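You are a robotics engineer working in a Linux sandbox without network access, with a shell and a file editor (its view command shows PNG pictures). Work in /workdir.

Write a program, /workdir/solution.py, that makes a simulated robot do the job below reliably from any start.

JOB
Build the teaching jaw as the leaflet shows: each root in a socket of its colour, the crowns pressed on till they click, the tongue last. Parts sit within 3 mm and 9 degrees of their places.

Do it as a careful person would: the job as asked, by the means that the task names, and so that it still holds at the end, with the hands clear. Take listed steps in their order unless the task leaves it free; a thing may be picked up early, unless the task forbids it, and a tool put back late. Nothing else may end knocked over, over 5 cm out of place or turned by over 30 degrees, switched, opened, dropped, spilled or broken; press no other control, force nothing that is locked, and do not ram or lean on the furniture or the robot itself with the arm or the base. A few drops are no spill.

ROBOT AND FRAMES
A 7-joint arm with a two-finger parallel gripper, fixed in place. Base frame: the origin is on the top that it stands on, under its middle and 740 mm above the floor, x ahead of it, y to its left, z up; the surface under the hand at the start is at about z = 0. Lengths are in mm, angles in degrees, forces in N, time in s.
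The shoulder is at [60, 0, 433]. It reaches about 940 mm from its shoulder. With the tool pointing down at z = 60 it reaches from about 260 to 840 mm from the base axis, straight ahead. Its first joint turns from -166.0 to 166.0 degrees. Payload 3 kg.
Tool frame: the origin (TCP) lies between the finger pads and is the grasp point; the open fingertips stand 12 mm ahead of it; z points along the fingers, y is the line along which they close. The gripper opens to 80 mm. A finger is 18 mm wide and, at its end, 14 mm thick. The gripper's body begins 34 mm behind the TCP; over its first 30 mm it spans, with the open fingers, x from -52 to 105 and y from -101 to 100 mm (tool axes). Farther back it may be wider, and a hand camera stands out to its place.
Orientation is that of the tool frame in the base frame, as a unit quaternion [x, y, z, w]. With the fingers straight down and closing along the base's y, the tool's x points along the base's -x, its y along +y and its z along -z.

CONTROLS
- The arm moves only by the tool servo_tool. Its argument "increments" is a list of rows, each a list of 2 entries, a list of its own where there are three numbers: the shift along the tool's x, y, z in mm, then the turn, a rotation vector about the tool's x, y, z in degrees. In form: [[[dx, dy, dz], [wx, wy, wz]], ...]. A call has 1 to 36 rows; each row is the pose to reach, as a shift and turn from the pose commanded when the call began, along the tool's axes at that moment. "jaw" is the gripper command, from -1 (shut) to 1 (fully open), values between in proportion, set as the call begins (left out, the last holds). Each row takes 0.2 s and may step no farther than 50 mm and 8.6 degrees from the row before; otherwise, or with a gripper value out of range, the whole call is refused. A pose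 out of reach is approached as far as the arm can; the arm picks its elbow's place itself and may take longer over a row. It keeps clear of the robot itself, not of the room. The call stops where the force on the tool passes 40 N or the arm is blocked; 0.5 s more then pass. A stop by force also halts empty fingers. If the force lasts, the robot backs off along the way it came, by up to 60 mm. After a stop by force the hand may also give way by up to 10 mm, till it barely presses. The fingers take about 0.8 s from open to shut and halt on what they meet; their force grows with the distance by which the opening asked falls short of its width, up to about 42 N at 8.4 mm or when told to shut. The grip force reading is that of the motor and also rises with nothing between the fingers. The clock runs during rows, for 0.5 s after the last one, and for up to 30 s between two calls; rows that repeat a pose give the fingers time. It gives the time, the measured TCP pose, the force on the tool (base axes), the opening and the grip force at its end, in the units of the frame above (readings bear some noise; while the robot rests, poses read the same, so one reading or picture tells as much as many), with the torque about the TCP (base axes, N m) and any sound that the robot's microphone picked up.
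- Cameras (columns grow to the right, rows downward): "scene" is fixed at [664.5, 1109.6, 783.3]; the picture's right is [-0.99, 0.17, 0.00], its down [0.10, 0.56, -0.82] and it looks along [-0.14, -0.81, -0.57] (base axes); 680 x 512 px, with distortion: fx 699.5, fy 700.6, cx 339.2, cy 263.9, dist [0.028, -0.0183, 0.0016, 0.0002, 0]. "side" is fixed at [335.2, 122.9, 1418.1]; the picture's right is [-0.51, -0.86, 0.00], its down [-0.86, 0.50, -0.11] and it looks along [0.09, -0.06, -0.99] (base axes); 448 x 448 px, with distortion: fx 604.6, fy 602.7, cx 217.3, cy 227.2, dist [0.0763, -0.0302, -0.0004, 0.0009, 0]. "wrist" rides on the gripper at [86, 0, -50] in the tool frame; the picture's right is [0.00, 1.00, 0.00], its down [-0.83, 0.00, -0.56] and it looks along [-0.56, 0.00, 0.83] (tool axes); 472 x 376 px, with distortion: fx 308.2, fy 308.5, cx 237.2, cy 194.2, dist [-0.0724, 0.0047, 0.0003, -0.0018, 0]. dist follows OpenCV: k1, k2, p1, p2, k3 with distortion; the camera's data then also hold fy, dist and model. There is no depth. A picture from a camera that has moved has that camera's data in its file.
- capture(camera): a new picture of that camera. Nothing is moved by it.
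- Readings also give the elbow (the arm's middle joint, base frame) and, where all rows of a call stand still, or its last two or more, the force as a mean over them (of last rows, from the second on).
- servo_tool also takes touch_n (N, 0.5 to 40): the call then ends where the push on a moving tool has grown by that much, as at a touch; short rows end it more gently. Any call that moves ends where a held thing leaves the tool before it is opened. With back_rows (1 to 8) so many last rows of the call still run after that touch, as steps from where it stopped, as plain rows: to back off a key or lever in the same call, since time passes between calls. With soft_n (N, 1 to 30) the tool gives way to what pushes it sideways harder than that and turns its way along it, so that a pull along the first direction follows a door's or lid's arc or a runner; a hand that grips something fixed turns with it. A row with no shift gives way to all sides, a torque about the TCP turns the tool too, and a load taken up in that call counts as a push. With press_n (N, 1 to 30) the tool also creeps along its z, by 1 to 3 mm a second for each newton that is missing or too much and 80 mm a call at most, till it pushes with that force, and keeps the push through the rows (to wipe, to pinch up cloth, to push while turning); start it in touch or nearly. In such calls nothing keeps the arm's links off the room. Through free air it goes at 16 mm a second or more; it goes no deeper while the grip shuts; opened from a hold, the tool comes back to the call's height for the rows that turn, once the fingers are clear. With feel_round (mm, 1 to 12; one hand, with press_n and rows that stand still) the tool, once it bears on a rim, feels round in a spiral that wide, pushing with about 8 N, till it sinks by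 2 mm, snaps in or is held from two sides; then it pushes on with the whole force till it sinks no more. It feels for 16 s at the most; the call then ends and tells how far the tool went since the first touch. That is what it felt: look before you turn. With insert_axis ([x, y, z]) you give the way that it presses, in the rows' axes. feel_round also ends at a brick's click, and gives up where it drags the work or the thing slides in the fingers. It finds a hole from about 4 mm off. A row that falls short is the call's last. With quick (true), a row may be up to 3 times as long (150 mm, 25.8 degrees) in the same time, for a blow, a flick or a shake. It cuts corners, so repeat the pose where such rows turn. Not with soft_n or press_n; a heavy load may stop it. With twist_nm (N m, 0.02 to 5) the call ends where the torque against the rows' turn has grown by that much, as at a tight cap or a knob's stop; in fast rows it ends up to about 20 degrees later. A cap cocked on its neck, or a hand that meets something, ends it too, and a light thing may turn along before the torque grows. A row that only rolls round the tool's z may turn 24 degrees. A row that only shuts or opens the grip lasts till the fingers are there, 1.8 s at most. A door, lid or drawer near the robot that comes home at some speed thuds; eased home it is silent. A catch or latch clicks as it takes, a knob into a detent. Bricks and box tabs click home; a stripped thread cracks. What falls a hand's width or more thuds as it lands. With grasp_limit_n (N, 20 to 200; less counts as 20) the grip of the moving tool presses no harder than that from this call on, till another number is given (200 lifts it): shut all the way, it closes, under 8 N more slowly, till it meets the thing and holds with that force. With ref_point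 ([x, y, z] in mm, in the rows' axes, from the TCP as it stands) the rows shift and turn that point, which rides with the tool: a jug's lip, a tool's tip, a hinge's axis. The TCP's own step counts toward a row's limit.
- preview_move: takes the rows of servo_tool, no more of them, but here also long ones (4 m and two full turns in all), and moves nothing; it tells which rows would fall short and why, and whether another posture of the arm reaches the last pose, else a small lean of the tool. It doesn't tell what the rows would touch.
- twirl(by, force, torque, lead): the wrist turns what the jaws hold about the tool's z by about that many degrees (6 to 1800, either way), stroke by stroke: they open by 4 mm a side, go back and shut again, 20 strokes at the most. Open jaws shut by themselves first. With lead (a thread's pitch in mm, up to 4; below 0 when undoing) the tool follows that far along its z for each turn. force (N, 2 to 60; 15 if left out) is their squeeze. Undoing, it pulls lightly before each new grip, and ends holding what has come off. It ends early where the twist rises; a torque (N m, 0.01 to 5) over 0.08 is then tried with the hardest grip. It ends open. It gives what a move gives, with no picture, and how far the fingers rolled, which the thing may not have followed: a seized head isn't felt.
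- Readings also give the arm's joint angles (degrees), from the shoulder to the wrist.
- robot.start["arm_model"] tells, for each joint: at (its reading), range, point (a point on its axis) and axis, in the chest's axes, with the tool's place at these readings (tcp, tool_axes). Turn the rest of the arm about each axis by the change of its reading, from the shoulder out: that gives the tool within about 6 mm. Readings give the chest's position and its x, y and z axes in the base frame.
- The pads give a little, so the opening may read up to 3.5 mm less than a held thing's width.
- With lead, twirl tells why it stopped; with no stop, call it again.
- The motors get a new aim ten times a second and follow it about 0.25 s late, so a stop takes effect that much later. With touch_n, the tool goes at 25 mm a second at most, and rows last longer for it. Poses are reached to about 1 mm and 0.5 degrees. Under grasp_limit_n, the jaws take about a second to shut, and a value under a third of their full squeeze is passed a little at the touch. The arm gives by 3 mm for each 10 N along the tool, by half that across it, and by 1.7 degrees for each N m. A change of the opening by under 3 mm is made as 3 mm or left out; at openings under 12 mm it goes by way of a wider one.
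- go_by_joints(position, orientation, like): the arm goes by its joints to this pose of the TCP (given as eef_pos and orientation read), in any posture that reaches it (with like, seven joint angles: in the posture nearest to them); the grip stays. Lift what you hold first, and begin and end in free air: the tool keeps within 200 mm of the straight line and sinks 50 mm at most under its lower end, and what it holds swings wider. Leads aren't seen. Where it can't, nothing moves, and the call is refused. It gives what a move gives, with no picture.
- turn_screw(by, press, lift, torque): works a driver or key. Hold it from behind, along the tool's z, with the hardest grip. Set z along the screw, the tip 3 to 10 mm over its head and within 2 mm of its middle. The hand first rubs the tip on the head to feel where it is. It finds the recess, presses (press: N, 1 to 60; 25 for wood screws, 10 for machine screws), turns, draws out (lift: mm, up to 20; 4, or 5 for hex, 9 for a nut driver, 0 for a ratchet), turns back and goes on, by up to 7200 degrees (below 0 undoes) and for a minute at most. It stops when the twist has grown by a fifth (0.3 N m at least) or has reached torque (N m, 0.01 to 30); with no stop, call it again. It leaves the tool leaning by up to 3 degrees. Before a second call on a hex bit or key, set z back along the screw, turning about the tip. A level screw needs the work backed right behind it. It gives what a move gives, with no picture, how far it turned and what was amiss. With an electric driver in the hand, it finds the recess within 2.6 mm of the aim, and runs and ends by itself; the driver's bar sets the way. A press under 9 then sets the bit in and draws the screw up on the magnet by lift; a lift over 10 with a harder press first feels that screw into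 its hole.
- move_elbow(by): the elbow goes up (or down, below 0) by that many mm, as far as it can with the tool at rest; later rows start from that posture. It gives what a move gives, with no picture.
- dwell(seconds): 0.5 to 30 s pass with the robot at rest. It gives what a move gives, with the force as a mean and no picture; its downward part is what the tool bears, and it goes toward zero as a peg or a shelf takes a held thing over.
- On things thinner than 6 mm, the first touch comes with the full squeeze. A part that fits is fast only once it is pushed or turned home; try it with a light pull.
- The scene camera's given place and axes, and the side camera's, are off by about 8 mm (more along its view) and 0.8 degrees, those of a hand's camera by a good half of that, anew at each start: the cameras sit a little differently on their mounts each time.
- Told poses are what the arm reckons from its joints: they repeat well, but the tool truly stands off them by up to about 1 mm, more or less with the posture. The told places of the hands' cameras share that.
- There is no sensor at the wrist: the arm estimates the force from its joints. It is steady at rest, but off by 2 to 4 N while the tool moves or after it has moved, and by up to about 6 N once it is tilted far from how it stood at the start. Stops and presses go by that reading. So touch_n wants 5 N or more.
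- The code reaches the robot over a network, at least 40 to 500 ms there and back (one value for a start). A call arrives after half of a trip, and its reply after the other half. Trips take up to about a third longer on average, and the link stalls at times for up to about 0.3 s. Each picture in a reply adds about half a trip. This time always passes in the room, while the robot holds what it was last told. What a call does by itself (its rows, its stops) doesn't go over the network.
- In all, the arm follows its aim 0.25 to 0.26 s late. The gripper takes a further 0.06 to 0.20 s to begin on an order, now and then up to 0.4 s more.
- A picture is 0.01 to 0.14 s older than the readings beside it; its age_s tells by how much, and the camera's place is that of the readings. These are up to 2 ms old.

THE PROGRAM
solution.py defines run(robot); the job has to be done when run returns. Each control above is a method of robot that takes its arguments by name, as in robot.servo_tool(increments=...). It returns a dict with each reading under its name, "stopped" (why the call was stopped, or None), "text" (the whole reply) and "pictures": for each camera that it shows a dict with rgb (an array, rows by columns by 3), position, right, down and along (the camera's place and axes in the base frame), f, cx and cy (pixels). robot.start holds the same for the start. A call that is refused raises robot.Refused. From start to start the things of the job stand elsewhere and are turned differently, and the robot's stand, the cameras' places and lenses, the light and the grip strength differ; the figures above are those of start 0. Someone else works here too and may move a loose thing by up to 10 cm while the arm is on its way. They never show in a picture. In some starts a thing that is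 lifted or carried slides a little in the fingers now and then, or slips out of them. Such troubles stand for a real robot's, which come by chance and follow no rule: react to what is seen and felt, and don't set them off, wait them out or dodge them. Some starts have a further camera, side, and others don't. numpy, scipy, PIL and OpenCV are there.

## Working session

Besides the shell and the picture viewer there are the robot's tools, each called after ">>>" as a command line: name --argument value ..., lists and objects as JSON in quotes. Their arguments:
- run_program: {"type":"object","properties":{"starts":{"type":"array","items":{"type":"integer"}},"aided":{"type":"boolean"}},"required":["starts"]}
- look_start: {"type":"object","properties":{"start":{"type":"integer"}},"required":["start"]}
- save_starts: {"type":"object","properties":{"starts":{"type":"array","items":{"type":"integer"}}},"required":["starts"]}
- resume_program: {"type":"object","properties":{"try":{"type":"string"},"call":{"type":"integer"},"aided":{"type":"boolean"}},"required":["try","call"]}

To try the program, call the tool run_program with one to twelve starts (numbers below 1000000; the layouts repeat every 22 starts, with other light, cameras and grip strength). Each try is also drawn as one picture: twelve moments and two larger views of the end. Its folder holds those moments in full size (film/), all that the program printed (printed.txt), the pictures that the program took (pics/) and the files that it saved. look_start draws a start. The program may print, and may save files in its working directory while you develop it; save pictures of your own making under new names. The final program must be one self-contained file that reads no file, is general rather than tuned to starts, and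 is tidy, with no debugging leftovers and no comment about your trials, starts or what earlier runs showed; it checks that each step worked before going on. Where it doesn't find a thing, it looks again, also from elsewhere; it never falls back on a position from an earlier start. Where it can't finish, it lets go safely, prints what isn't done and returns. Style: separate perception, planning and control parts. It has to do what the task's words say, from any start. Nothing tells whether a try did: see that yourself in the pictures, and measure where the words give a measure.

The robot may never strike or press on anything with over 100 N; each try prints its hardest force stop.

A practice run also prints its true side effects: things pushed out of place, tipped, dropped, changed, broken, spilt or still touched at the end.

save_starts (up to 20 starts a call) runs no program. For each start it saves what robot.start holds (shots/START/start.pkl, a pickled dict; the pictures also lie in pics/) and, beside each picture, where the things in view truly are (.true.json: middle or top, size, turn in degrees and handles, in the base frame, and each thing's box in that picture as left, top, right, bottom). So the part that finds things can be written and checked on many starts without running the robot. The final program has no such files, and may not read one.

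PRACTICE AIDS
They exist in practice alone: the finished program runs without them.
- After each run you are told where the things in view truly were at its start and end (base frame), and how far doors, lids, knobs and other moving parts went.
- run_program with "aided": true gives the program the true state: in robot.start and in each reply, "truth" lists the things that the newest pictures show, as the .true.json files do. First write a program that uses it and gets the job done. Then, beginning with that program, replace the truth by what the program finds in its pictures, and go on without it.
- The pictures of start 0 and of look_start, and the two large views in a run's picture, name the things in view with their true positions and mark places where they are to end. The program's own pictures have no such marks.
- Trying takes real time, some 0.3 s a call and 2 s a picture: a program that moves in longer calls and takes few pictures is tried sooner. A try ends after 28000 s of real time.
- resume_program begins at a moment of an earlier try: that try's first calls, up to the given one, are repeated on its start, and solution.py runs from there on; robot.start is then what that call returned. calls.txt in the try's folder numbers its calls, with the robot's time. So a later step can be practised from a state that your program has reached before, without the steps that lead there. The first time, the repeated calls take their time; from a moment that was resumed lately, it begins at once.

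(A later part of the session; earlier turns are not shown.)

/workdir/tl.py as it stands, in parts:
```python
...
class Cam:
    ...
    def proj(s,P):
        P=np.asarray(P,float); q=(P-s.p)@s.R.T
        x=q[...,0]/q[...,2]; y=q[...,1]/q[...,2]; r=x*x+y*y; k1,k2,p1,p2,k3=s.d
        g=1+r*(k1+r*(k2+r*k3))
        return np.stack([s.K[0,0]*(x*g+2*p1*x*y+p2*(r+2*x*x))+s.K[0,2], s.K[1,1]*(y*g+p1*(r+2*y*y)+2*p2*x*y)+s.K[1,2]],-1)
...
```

View /workdir/v/a.png

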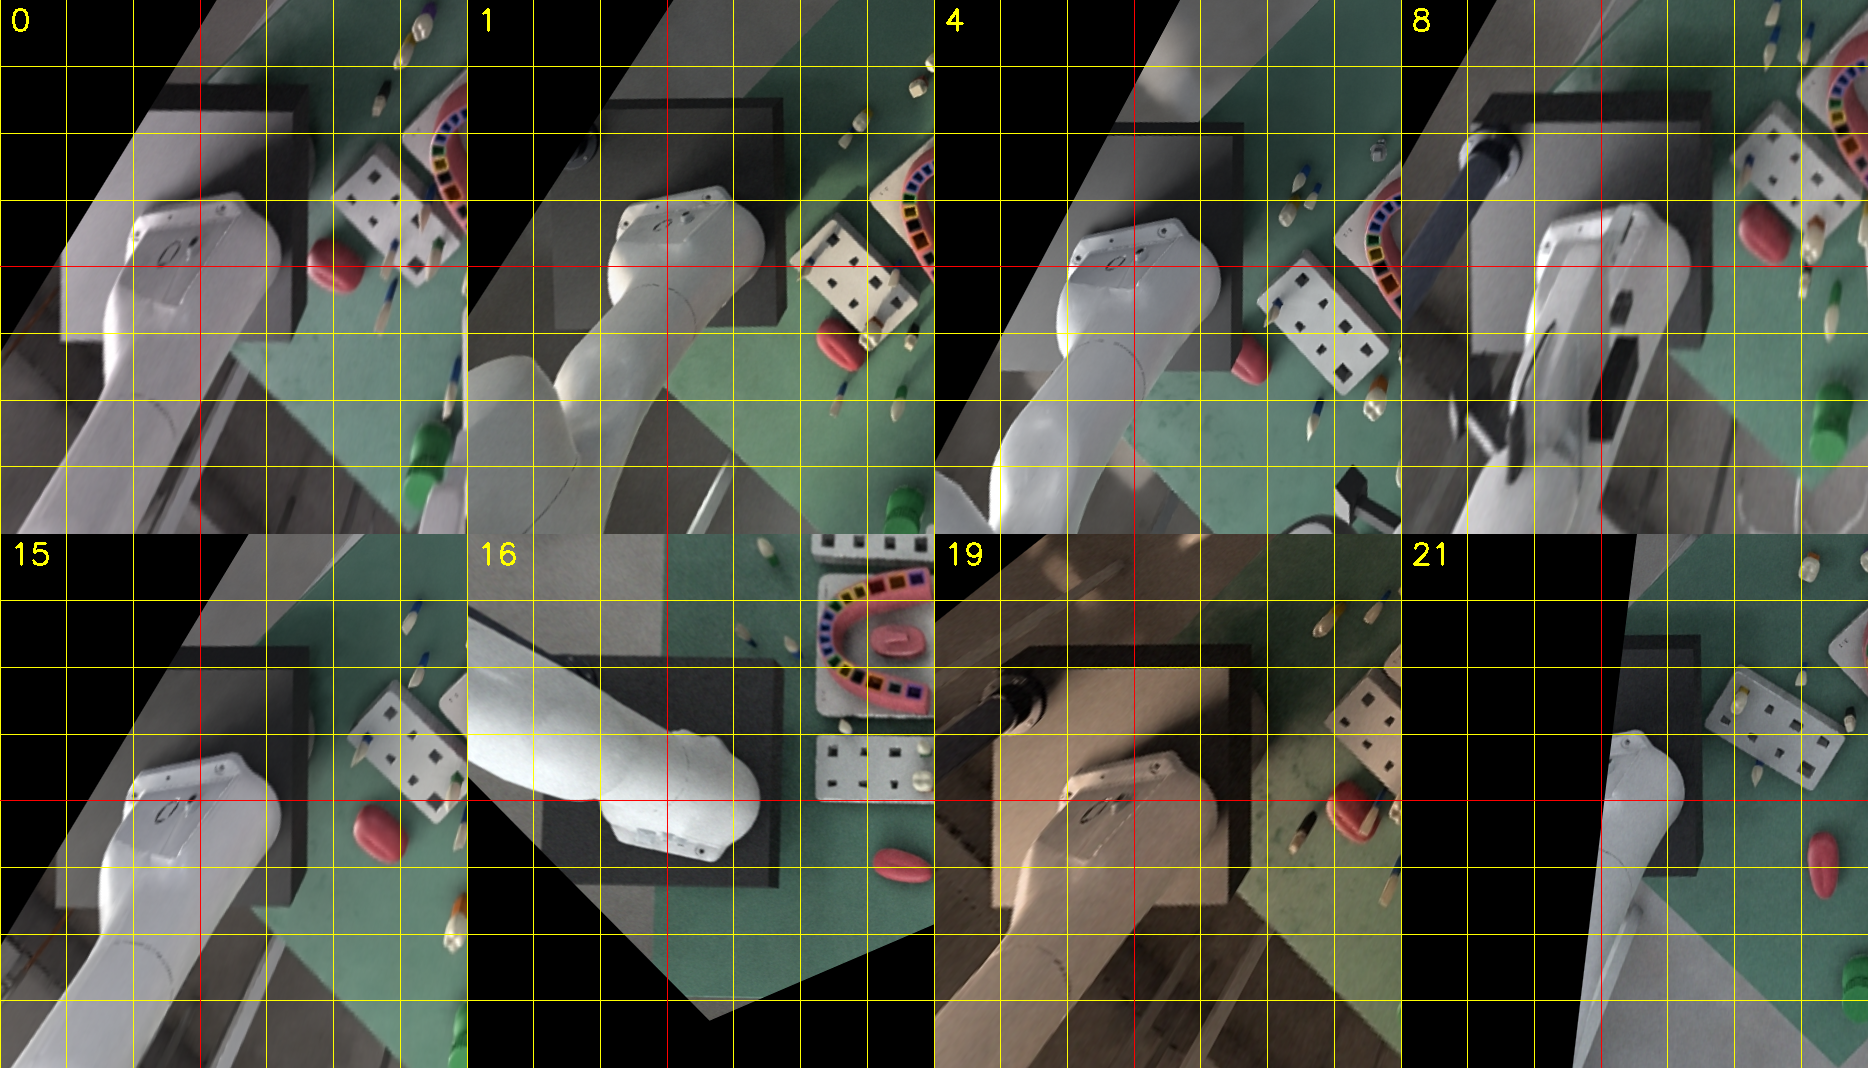

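```bash
cd /workdir; cat > xlib.py <<'E'
import numpy as np, cv2, pickle, os, time
from scipy.spatial.transform import Rotation as Rot
CAM_P=np.array([86.,0,-50]); 
def down(yaw):
    """tool down, camera looks toward heading yaw"""
    return Rot.from_euler('z',yaw,degrees=True).as_matrix()@np.diag([-1.,1,-1])
def tilt(yaw,lean):
    return down(yaw)@Rot.from_euler('y',-lean,degrees=True).as_matrix()
def azim(p): return np.degrees(np.arctan2(p[1],p[0]-60))
def split(p,R):
    z=R[:,2]; ax=np.cross([0,0,-1.],z); s=np.linalg.norm(ax)
    sw=ax/s*np.arctan2(s,-z[2]) if s>1e-9 else np.zeros(3)
    R0=Rot.from_rotvec(-sw).as_matrix()@R
    h=np.degrees(np.arctan2(-R0[1,0],-R0[0,0])); az=azim(p)
    return az+(h-az+135)%360-135, sw
class A:
    def __init__(s,robot):
        s.r=robot; s.take(robot.start); s.shots=[]; s.quiet=False
    def take(s,o):
        s.o=o; s.p=np.array(o['eef_pos'],float); s.R=Rot.from_quat(o['orientation']).as_matrix(); return o
    def rows(s,p,R,step=45,astep=8):
        h0,s0=split(s.p,s.R); h1,s1=split(p,R); p=np.array(p,float)
        n=int(max(1,np.ceil(np.linalg.norm(p-s.p)/step),np.ceil((abs(h1-h0)+np.degrees(np.linalg.norm(s1-s0)))/astep)))
        return [(s.p+(p-s.p)*t,Rot.from_rotvec(s0+(s1-s0)*t).as_matrix()@down(h0+(h1-h0)*t)) for t in np.arange(1,n+1)/n]
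    def inc(s,P): return [[(s.R.T@(p-s.p)).tolist(),Rot.from_matrix(s.R.T@R).as_rotvec(degrees=True).tolist()] for p,R in P]
    def move(s,p,R=None,step=45,hold=1,**k):
        R=s.R if R is None else R
        P=s.rows(p,R,step); P=P+[P[-1]]*hold
        while P:
            m=20 if len(P)>22 and step>20 else 36
            o=s.take(s.r.servo_tool(increments=s.inc(P[:m]),**k)); P=P[m:]
            if o['stopped']: break
        if not s.quiet or o['stopped']: print('move',np.round(p,1),'->',o['eef_pos'],'aerr',round(np.degrees(Rot.from_matrix(s.R.T@R).magnitude()),2),o['stopped'],'F',o['ft_force'],'gap',o['finger_gap'],'J',o['joint angles'],'t',o['clock'])
        return o
    def shot(s,name,cam='wrist'):
        o=s.take(s.r.capture(camera=cam)); p=o['pictures'][cam]
        s.shots.append(dict(name=name,pic=p,pos=s.p.copy(),R=s.R.copy(),truth=o.get('truth'),gap=s.o['finger_gap'],J=o['joint angles'])); return p
    def look(s,target,yaw,pitch,dist,name,**k):
        """camera looks at target with heading yaw, pitch degrees off the vertical"""
        R=tilt(yaw,pitch-34.18); al=R@np.array([-0.5618,0,0.8273])
        p=np.array(target)-al*dist-R@CAM_P
        s.move(p,R,hold=3,**k); return s.shot(name)
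    def save(s):
        pickle.dump(s.shots,open('shots.pkl','wb'))
E
cat xlib.py > solution.py; cat >> solution.py <<'E'
def run(robot):
    a=A(robot); a.quiet=True
    J=[415,68,40]
    for h in (-100,-45,0,45,90,135,180):
        a.look(J,h,25 if abs(h-135)<50 else 12,250,'jaw')
    for h in (0,-45,-90): a.look(J,h,40,220,'jaw')
    for name,p in [('pstump',(234,135,20)),('premolar',(279,224,25)),('wisdom',(308,270,23)),('gold',(410,414,10)),('canine',(476,341,27)),('mstump',(555,426,20)),('implant',(590,306,20)),('white',(665,326,10)),('steel',(753,374,10)),('molar',(588,139,28)),('incisor',(314,-40,25))]:
        a.move([a.p[0],a.p[1],200]); az=azim(p)
        hs=[az+d for d in (-100,-60,-20,20,60,100,140,190)]
        if name=='pstump': hs=[az+d for d in (-100,-75,40,70,100,130,160,190)]
        if name=='steel': hs=hs[:6]
        a.move([p[0],p[1],200],down(hs[0]))
        for h in hs:
            if name=='molar' and abs(h-135)<50: continue
            R=down(h); t=np.array(p,float); q=t.copy(); q[2]=(80 if name not in ('pstump','incisor') else 100)
            q[:2]+=np.array([np.cos(np.radians(h)),np.sin(np.radians(h))])*5
            a.move(q,R,hold=3); a.shot(name)
    a.move([a.p[0],a.p[1],200]); a.move([350,100,200],down(0))
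    a.save()
E
```

```text
(no output)
```

>>> run_program --starts '[0]'

```text
start 0: the program crashed; ended at 5 s after 2 calls; force stops 0; side effects: none; picture: runs/004_start0/film.png
truly, at the start (base frame, mm): teaching jaw middle [424.0, 60.0, 22.0], turned -134.0 degrees; model incisor middle [314.0, -40.0, 25.0], turned 94.0 degrees; model incisor middle [360.0, -338.0, 25.0], turned 36.0 degrees; model canine middle [476.0, 341.0, 27.0], turned -19.0 degrees; model premolar middle [663.0, 98.0, 25.0], turned -106.0 degrees; model premolar middle [279.0, 224.0, 25.0], turned 128.0 degrees; model molar stump middle [555.0, 426.0, 20.0], turned 6.0 degrees; model molar middle [398.0, -149.0, 24.0], turned 131.0 degrees; model wisdom tooth middle [308.0, 270.0, 23.0], turned -69.0 degrees; model incisor middle [249.0, -204.0, 25.0], turned -38.0 degrees; model incisor middle [257.0, -112.0, 29.0], turned 135.0 degrees; model canine middle [332.0, -110.0, 31.0], turned -135.0 degrees; model premolar middle [770.0, 141.0, 25.0], turned -143.0 degrees; model premolar stump middle [234.0, 135.0, 20.0], turned -180.0 degrees; model molar middle [588.0, 139.0, 28.0], turned 43.0 degrees; model implant middle [590.0, 306.0, 20.0], turned 26.0 degrees
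truly, at the end (base frame, mm): teaching jaw middle [424.0, 60.0, 22.0], turned -134.0 degrees; model incisor middle [314.0, -40.0, 25.0], turned 94.0 degrees; model incisor middle [360.0, -338.0, 25.0], turned 36.0 degrees; model canine middle [476.0, 341.0, 27.0], turned -19.0 degrees; model premolar middle [663.0, 98.0, 25.0], turned -106.0 degrees; model premolar middle [279.0, 224.0, 25.0], turned 128.0 degrees; model molar stump middle [555.0, 426.0, 20.0], turned 6.0 degrees; model molar middle [398.0, -149.0, 24.0], turned 131.0 degrees; model wisdom tooth middle [308.0, 270.0, 23.0], turned -69.0 degrees; model incisor middle [249.0, -204.0, 25.0], turned -38.0 degrees; model incisor middle [257.0, -112.0, 29.0], turned 135.0 degrees; model canine middle [332.0, -110.0, 31.0], turned -135.0 degrees; model premolar middle [770.0, 141.0, 25.0], turned -143.0 degrees; model premolar stump middle [234.0, 135.0, 20.0], turned -180.0 degrees; model molar middle [588.0, 139.0, 28.0], turned 43.0 degrees; model implant middle [590.0, 306.0, 20.0], turned 26.0 degrees
Traceback (most recent call last):
  File "solution.py", line 49, in run
    a.look(J,h,25 if abs(h-135)<50 else 12,250,'jaw')
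    ~~~~~~^^^^^^^^^^^^^^^^^^^^^^^^^^^^^^^^^^^^^^^^^^^
  File "solution.py", line 42, in look
    s.move(p,R,hold=3,**k); return s.shot(name)
                                   ~~~~~~^^^^^^
  File "solution.py", line 36, in shot
    o=s.take(s.r.capture(camera=cam)); p=o['pictures'][cam]
  File "solution.py", line 20, in take
    s.o=o; s.p=np.array(o['eef_pos'],float); s.R=Rot.from_quat(o['orientation']).as_matrix(); return o
                        ~^^^^^^^^^^^
KeyError: 'eef_pos'
```

```bash
cd /workdir; sed -i "s/o=s.take(s.r.capture(camera=cam)); p=o\['pictures'\]\[cam\]/o=s.r.capture(camera=cam); p=o['pictures'][cam]/; s/J=o\['joint angles'\]))/J=s.o['joint angles']))/" xlib.py solution.py; grep -n "def shot" -A3 solution.py
```

```text
35:    def shot(s,name,cam='wrist'):
36-        o=s.r.capture(camera=cam); p=o['pictures'][cam]
37-        s.shots.append(dict(name=name,pic=p,pos=s.p.copy(),R=s.R.copy(),truth=o.get('truth'),gap=s.o['finger_gap'],J=s.o['joint angles'])); return p
38-    def look(s,target,yaw,pitch,dist,name,**k):
```

>>> run_program --starts '[0]' --aided true

```text
start 0: the program crashed; ended at 67 s after 42 calls; force stops 0; side effects: none; picture: runs/005_start0/film.png
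truly, at the start (base frame, mm): teaching jaw middle [424.0, 60.0, 22.0], turned -134.0 degrees; model incisor middle [314.0, -40.0, 25.0], turned 94.0 degrees; model incisor middle [360.0, -338.0, 25.0], turned 36.0 degrees; model canine middle [476.0, 341.0, 27.0], turned -19.0 degrees; model premolar middle [663.0, 98.0, 25.0], turned -106.0 degrees; model premolar middle [279.0, 224.0, 25.0], turned 128.0 degrees; model molar stump middle [555.0, 426.0, 20.0], turned 6.0 degrees; model molar middle [398.0, -149.0, 24.0], turned 131.0 degrees; model wisdom tooth middle [308.0, 270.0, 23.0], turned -69.0 degrees; model incisor middle [249.0, -204.0, 25.0], turned -38.0 degrees; model incisor middle [257.0, -112.0, 29.0], turned 135.0 degrees; model canine middle [332.0, -110.0, 31.0], turned -135.0 degrees; model premolar middle [770.0, 141.0, 25.0], turned -143.0 degrees; model premolar stump middle [234.0, 135.0, 20.0], turned -180.0 degrees; model molar middle [588.0, 139.0, 28.0], turned 43.0 degrees; model implant middle [590.0, 306.0, 20.0], turned 26.0 degrees
truly, at the end (base frame, mm): teaching jaw middle [424.0, 60.0, 22.0], turned -134.0 degrees; model incisor middle [314.0, -40.0, 25.0], turned 94.0 degrees; model incisor middle [360.0, -338.0, 25.0], turned 36.0 degrees; model canine middle [476.0, 341.0, 27.0], turned -19.0 degrees; model premolar middle [663.0, 98.0, 25.0], turned -106.0 degrees; model premolar middle [279.0, 224.0, 25.0], turned 128.0 degrees; model molar stump middle [555.0, 426.0, 20.0], turned 6.0 degrees; model molar middle [398.0, -149.0, 24.0], turned 131.0 degrees; model wisdom tooth middle [308.0, 270.0, 23.0], turned -69.0 degrees; model incisor middle [249.0, -204.0, 25.0], turned -38.0 degrees; model incisor middle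 [257.0, -112.0, 29.0], turned 135.0 degrees; model canine middle [332.0, -110.0, 31.0], turned -135.0 degrees; model premolar middle [770.0, 141.0, 25.0], turned -143.0 degrees; model premolar stump middle [234.0, 135.0, 20.0], turned -180.0 degrees; model molar middle [588.0, 139.0, 28.0], turned 43.0 degrees; model implant middle [590.0, 306.0, 20.0], turned 26.0 degrees
Traceback (most recent call last):
  File "solution.py", line 56, in run
    a.move([p[0],p[1],200],down(hs[0]))
    ~~~~~~^^^^^^^^^^^^^^^^^^^^^^^^^^^^^
  File "solution.py", line 31, in move
    o=s.take(s.r.servo_tool(increments=s.inc(P[:m]),**k)); P=P[m:]
             ~~~~~~~~~~~~~~^^^^^^^^^^^^^^^^^^^^^^^^^^^^^
Refused: row 1 steps farther than a row can; nothing moved
```

```bash
cd /workdir; python3 - <<'E'
s=open('xlib.py').read()
old=s[s.index("        P=s.rows(p,R,step); P=P+"):s.index("        if not s.quiet")]
new='''        for _ in range(4):
            P=s.rows(p,R,step); P=P+[P[-1]]*hold
            m=20 if len(P)>22+hold and step>20 else 36
            o=s.take(s.r.servo_tool(increments=s.inc(P[:m]),**k))
            if o['stopped'] or len(P)<=m: break
'''
s=s.replace(old,new)
s+='''
def run(robot):
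    a=A(robot)
    try: main(a)
    finally: a.save()
'''
open('xlib.py','w').write(s)
t=open('solution.py').read()
body=t[t.index('def run(robot):'):].replace("def run(robot):\n    a=A(robot); a.quiet=True","def main(a):\n    a.quiet=True")
open('solution.py','w').write(s+body)
E
tail -22 solution.py; tail -3 runs/005_start0/calls.txt
```

```text
    a=A(robot)
    try: main(a)
    finally: a.save()
def main(a):
    a.quiet=True
    J=[415,68,40]
    for h in (-100,-45,0,45,90,135,180):
        a.look(J,h,25 if abs(h-135)<50 else 12,250,'jaw')
    for h in (0,-45,-90): a.look(J,h,40,220,'jaw')
    for name,p in [('pstump',(234,135,20)),('premolar',(279,224,25)),('wisdom',(308,270,23)),('gold',(410,414,10)),('canine',(476,341,27)),('mstump',(555,426,20)),('implant',(590,306,20)),('white',(665,326,10)),('steel',(753,374,10)),('molar',(588,139,28)),('incisor',(314,-40,25))]:
        a.move([a.p[0],a.p[1],200]); az=azim(p)
        hs=[az+d for d in (-100,-60,-20,20,60,100,140,190)]
        if name=='pstump': hs=[az+d for d in (-100,-75,40,70,100,130,160,190)]
        if name=='steel': hs=hs[:6]
        a.move([p[0],p[1],200],down(hs[0]))
        for h in hs:
            if name=='molar' and abs(h-135)<50: continue
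            R=down(h); t=np.array(p,float); q=t.copy(); q[2]=(80 if name not in ('pstump','incisor') else 100)
            q[:2]+=np.array([np.cos(np.radians(h)),np.sin(np.radians(h))])*5
            a.move(q,R,hold=3); a.shot(name)
    a.move([a.p[0],a.p[1],200]); a.move([350,100,200],down(0))
    a.save()
39 63.0 s capture
40 64.6 s servo_tool
41 66.2 s servo_tool
```

>>> run_program --starts '[0]' --aided true

```text
start 0: the program ran to its end; ended at 398 s after 223 calls; force stops 0; side effects: none; picture: runs/006_start0/film.png
truly, at the start (base frame, mm): teaching jaw middle [424.0, 60.0, 22.0], turned -134.0 degrees; model incisor middle [314.0, -40.0, 25.0], turned 94.0 degrees; model incisor middle [360.0, -338.0, 25.0], turned 36.0 degrees; model canine middle [476.0, 341.0, 27.0], turned -19.0 degrees; model premolar middle [663.0, 98.0, 25.0], turned -106.0 degrees; model premolar middle [279.0, 224.0, 25.0], turned 128.0 degrees; model molar stump middle [555.0, 426.0, 20.0], turned 6.0 degrees; model molar middle [398.0, -149.0, 24.0], turned 131.0 degrees; model wisdom tooth middle [308.0, 270.0, 23.0], turned -69.0 degrees; model incisor middle [249.0, -204.0, 25.0], turned -38.0 degrees; model incisor middle [257.0, -112.0, 29.0], turned 135.0 degrees; model canine middle [332.0, -110.0, 31.0], turned -135.0 degrees; model premolar middle [770.0, 141.0, 25.0], turned -143.0 degrees; model premolar stump middle [234.0, 135.0, 20.0], turned -180.0 degrees; model molar middle [588.0, 139.0, 28.0], turned 43.0 degrees; model implant middle [590.0, 306.0, 20.0], turned 26.0 degrees
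truly, at the end (base frame, mm): teaching jaw middle [424.0, 60.0, 22.0], turned -134.0 degrees; model incisor middle [314.0, -40.0, 25.0], turned 94.0 degrees; model incisor middle [360.0, -338.0, 25.0], turned 36.0 degrees; model canine middle [476.0, 341.0, 27.0], turned -19.0 degrees; model premolar middle [663.0, 98.0, 25.0], turned -106.0 degrees; model premolar middle [279.0, 224.0, 25.0], turned 128.0 degrees; model molar stump middle [555.0, 426.0, 20.0], turned 6.0 degrees; model molar middle [398.0, -149.0, 24.0], turned 131.0 degrees; model wisdom tooth middle [308.0, 270.0, 23.0], turned -69.0 degrees; model incisor middle [249.0, -204.0, 25.0], turned -38.0 degrees; model incisor middle [257.0, -112.0, 29.0], turned 135.0 degrees; model canine middle [332.0, -110.0, 31.0], turned -135.0 degrees; model premolar middle [770.0, 141.0, 25.0], turned -143.0 degrees; model premolar stump middle [234.0, 135.0, 20.0], turned -180.0 degrees; model molar middle [588.0, 139.0, 28.0], turned 43.0 degrees; model implant middle [590.0, 306.0, 20.0], turned 26.0 degrees
```

```bash
cd /workdir; cat > crops.py <<'E'
from tl import *
import sys
P0=dict([('pstump',(234,135,20)),('premolar',(279,224,25)),('wisdom',(308,270,23)),('gold',(410,414,10)),('canine',(476,341,27)),('mstump',(555,426,20)),('implant',(590,306,20)),('white',(665,326,10)),('steel',(753,374,10)),('molar',(588,139,28)),('incisor',(314,-40,25))])
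if __name__=='__main__':
  S=pickle.load(open('runs/006_start0/shots.pkl','rb'))
  rows=[]
  for n,p in P0.items():
    r=[]
    for s in S:
        if s['name']!=n: continue
        c=Cam(s['pic']); uv=c.proj(p)
        im=cv2.getRectSubPix(c.rgb,(120,140),tuple(map(float,uv)))[::-1,::-1,::-1]
        r.append(cv2.resize(im,None,fx=2,fy=2,interpolation=cv2.INTER_CUBIC))
    r+= [r[0]*0]*(8-len(r)); rows.append(np.hstack(r))
  cv2.imwrite('v/a.png',np.vstack(rows[:5])); cv2.imwrite('v/b.png',np.vstack(rows[5:]))
E
python3 crops.py
```

```text
(no output)
```

View /workdir/v/a.png

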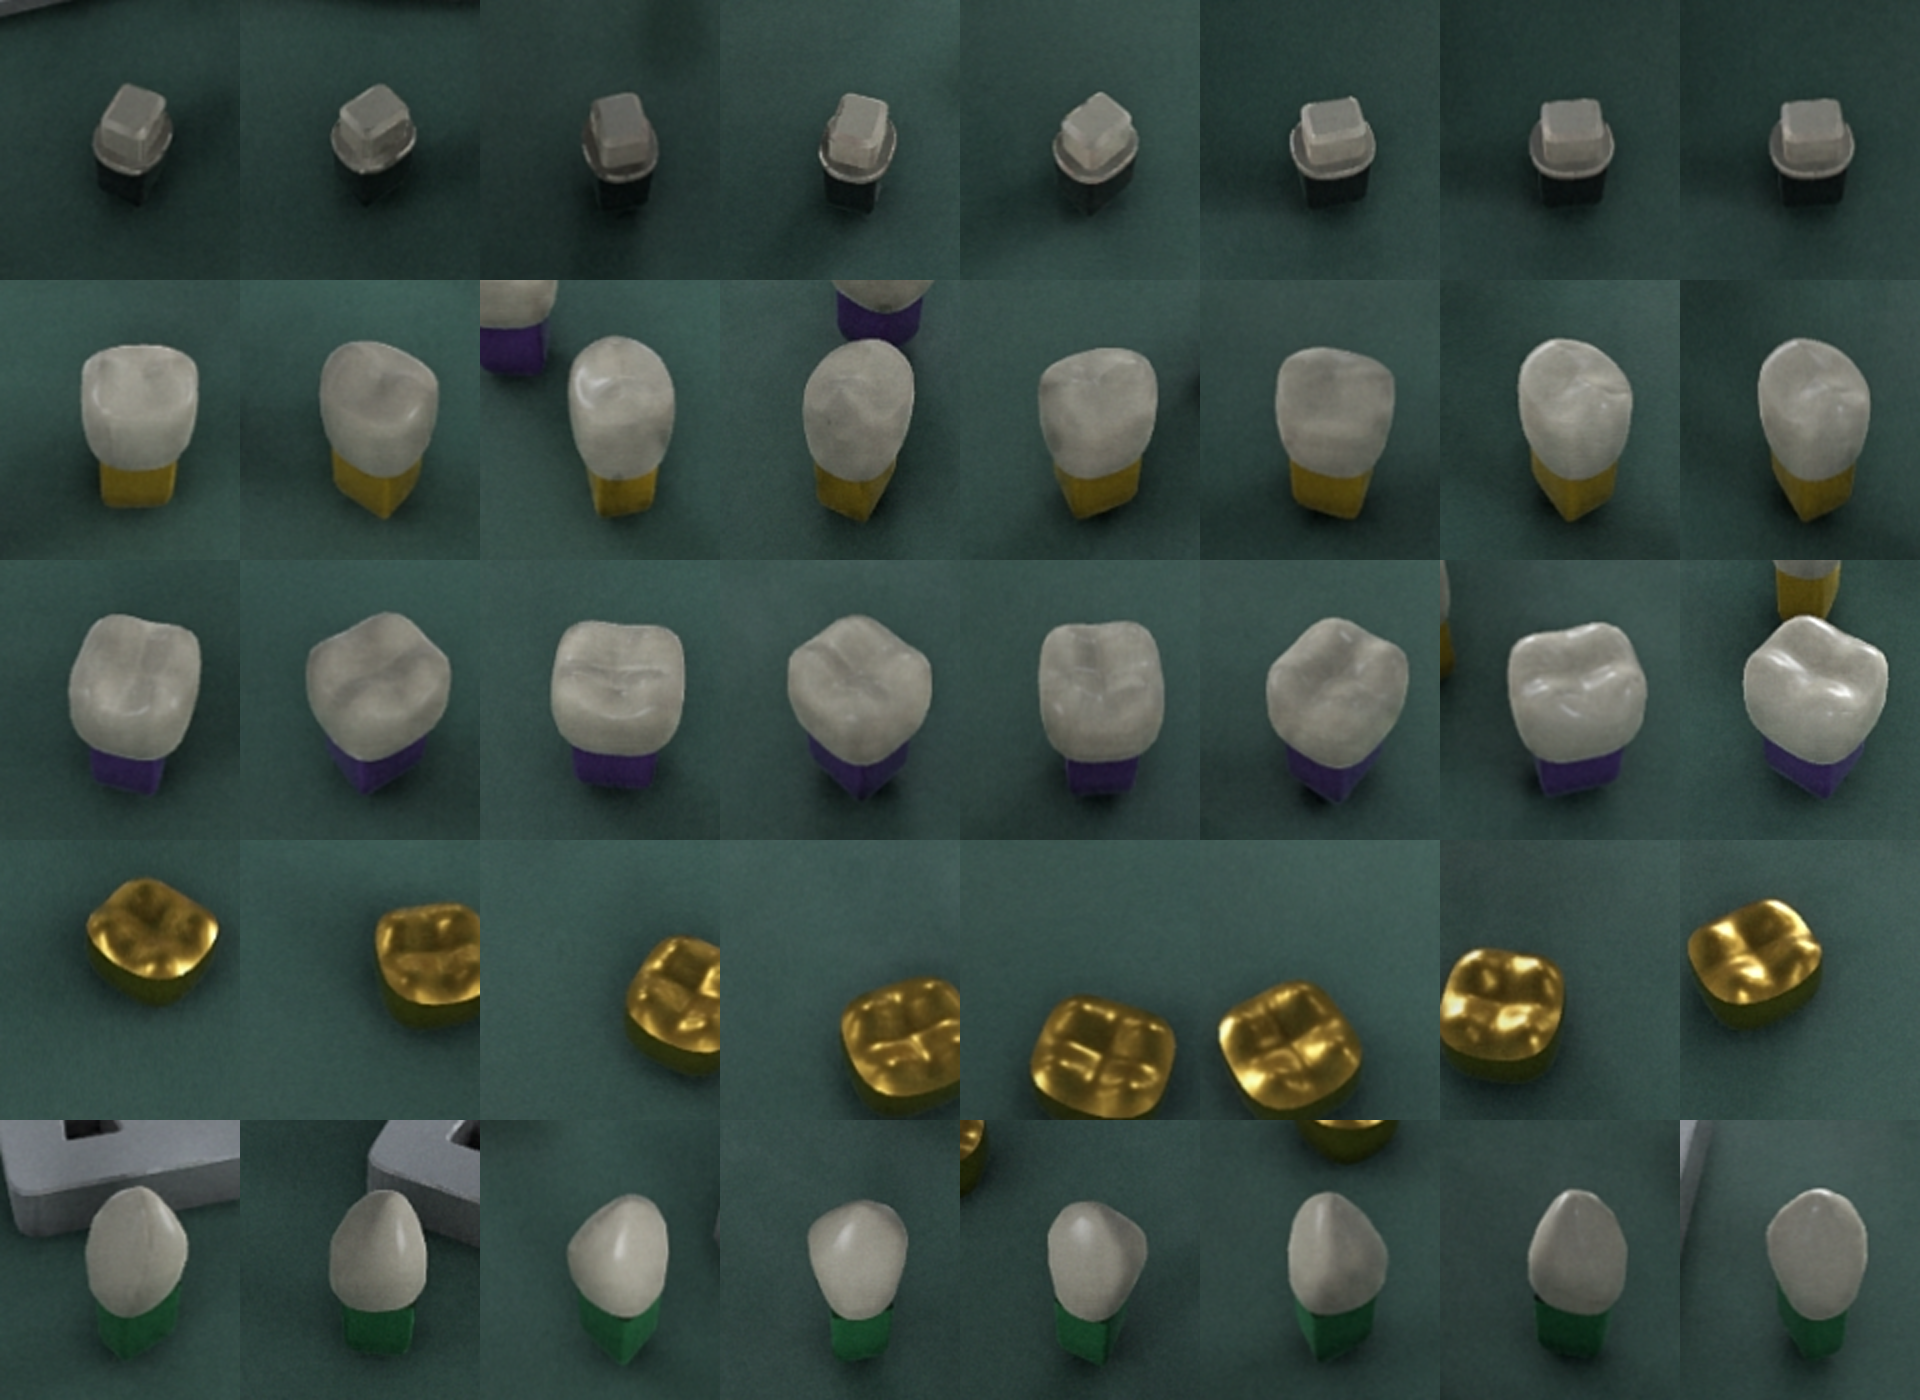

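View /workdir/v/b.png

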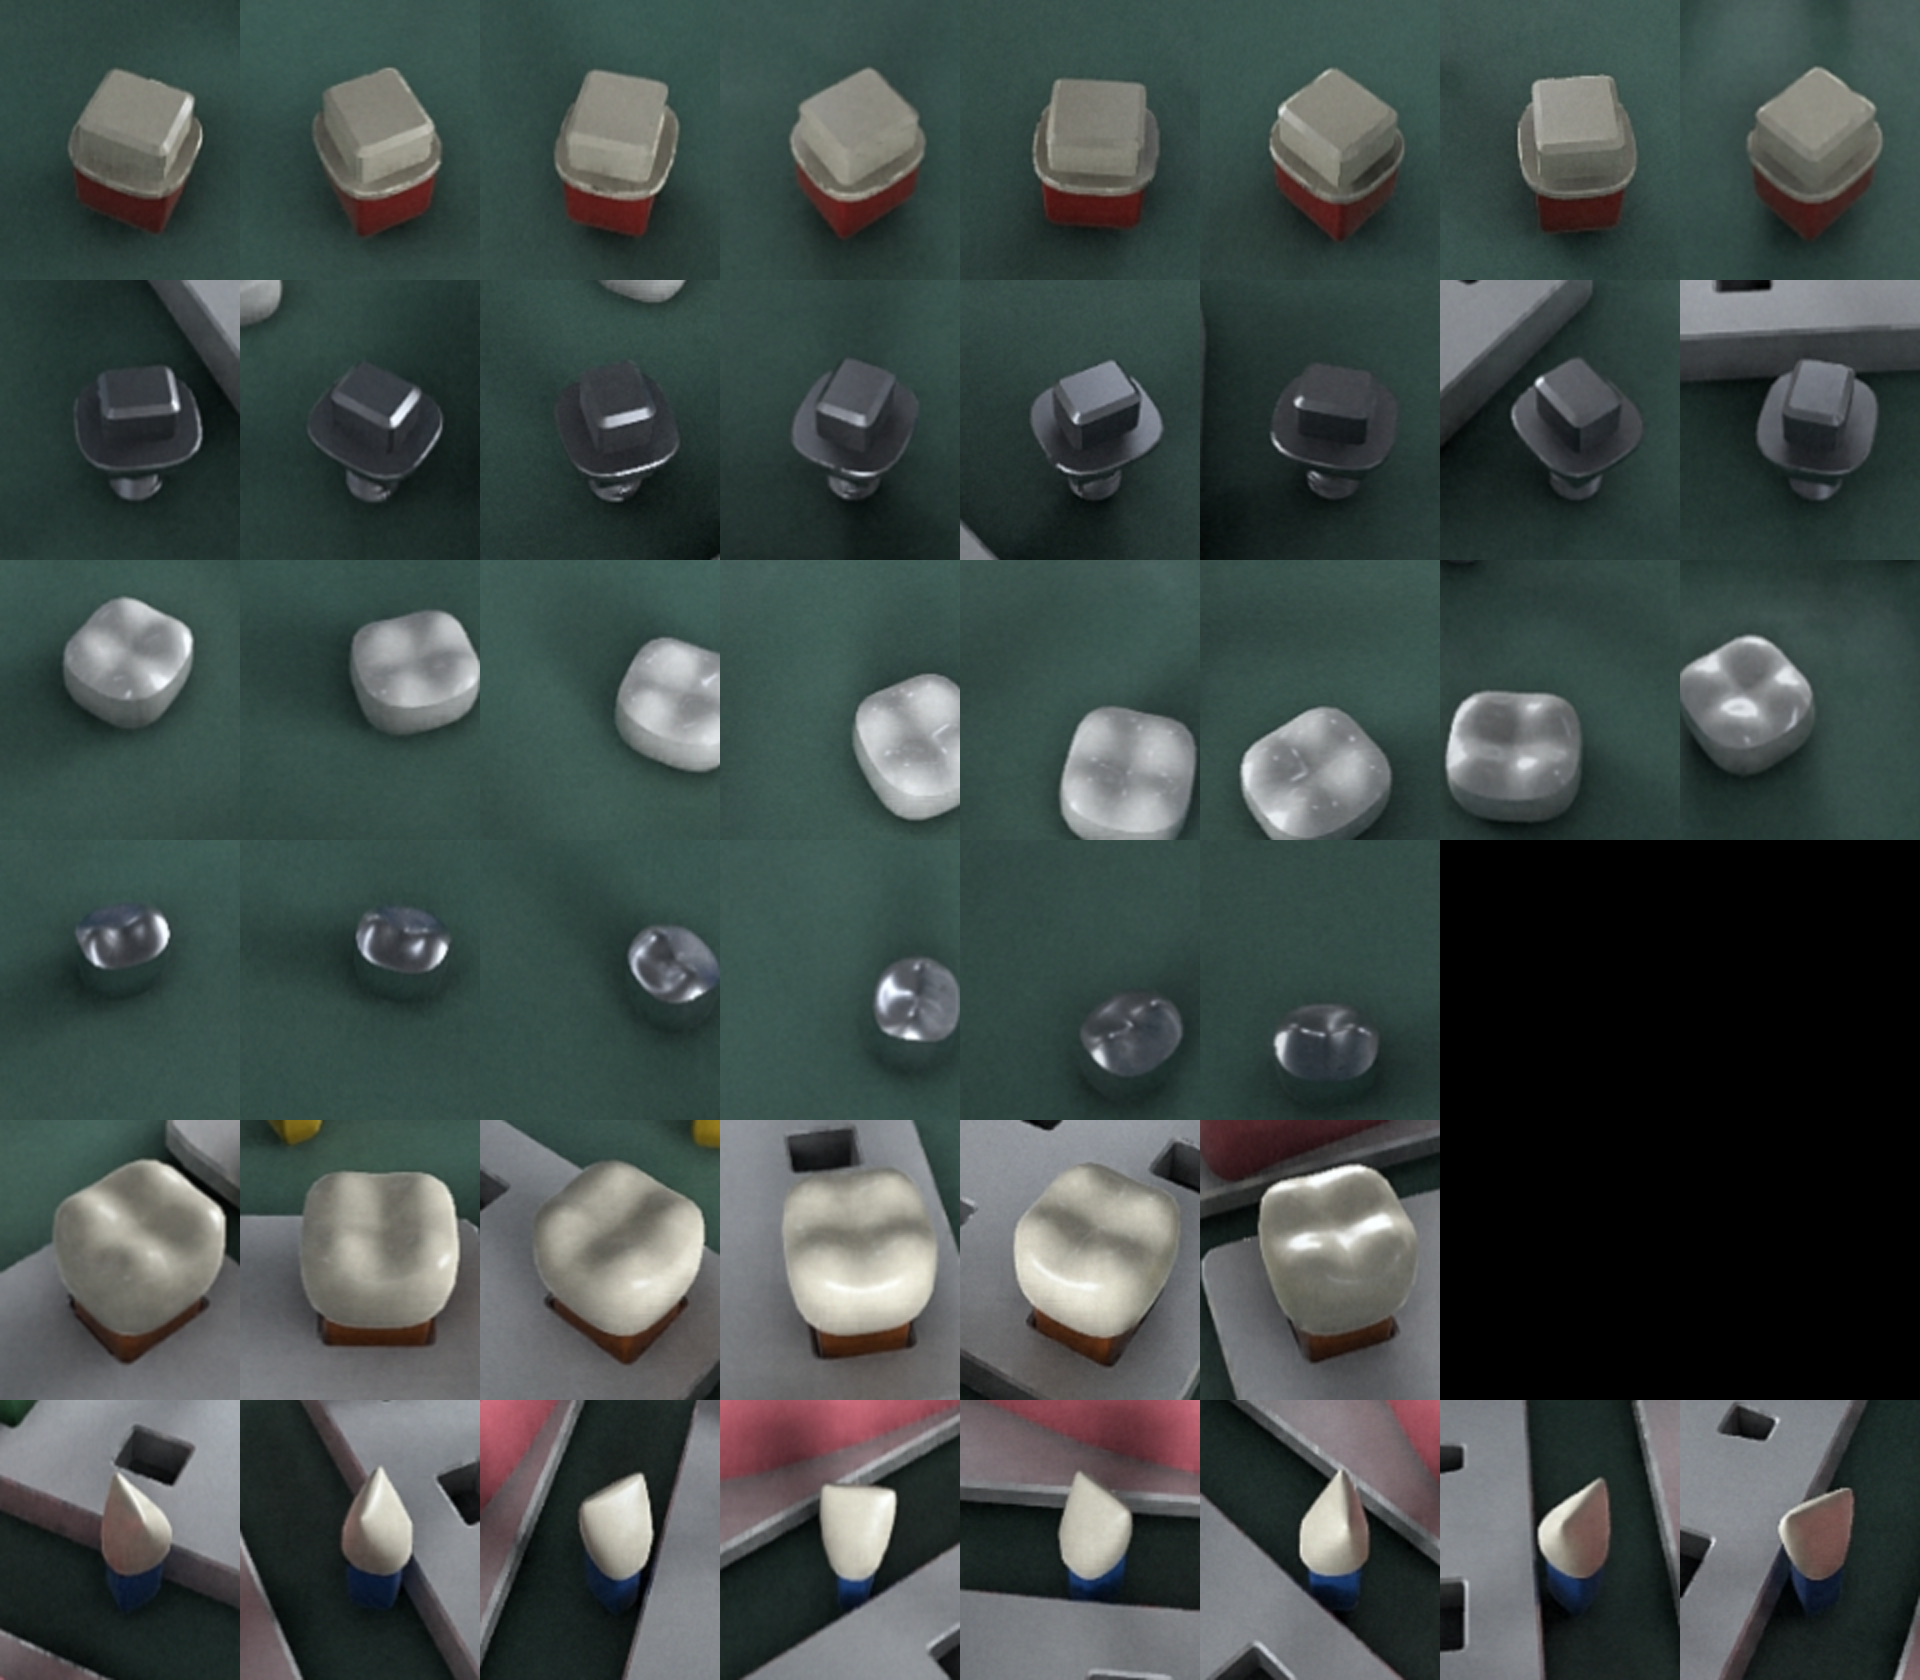

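```bash
cd /workdir; cat > rect.py <<'E'
from tl import *
def rect(c,ctr,yaw,z,half,res):
    g=np.arange(-half,half,res); X,Y=np.meshgrid(g,-g); a=np.radians(yaw)
    P=np.stack([ctr[0]+X*np.cos(a)-Y*np.sin(a),ctr[1]+X*np.sin(a)+Y*np.cos(a),X*0+z],-1)
    uv=c.proj(P).astype(np.float32)
    return cv2.remap(c.rgb,uv[...,0],uv[...,1],cv2.INTER_CUBIC)
E
python3 -c "
from rect import *
S=pickle.load(open('runs/003_start0/shots.pkl','rb'))
c=Cam(S[-1]['pic'])
im=rect(c,(424,60),-134,43,125,1/6)[:,:,::-1].copy()
im=(255*(im/255.)**0.7).astype(np.uint8)
for g in range(-120,121,20):
    p=int((g+125)*6); cv2.line(im,(p,0),(p,1500),(255,255,255),1); cv2.line(im,(0,p),(1500,p),(255,255,255),1)
    cv2.putText(im,str(g),(p+2,14),0,.5,(0,255,255),1); cv2.putText(im,str(-g),(2,p-2),0,.5,(0,255,255),1)
cv2.imwrite('v/a.png',im)
"
```

```text
(no output)
```

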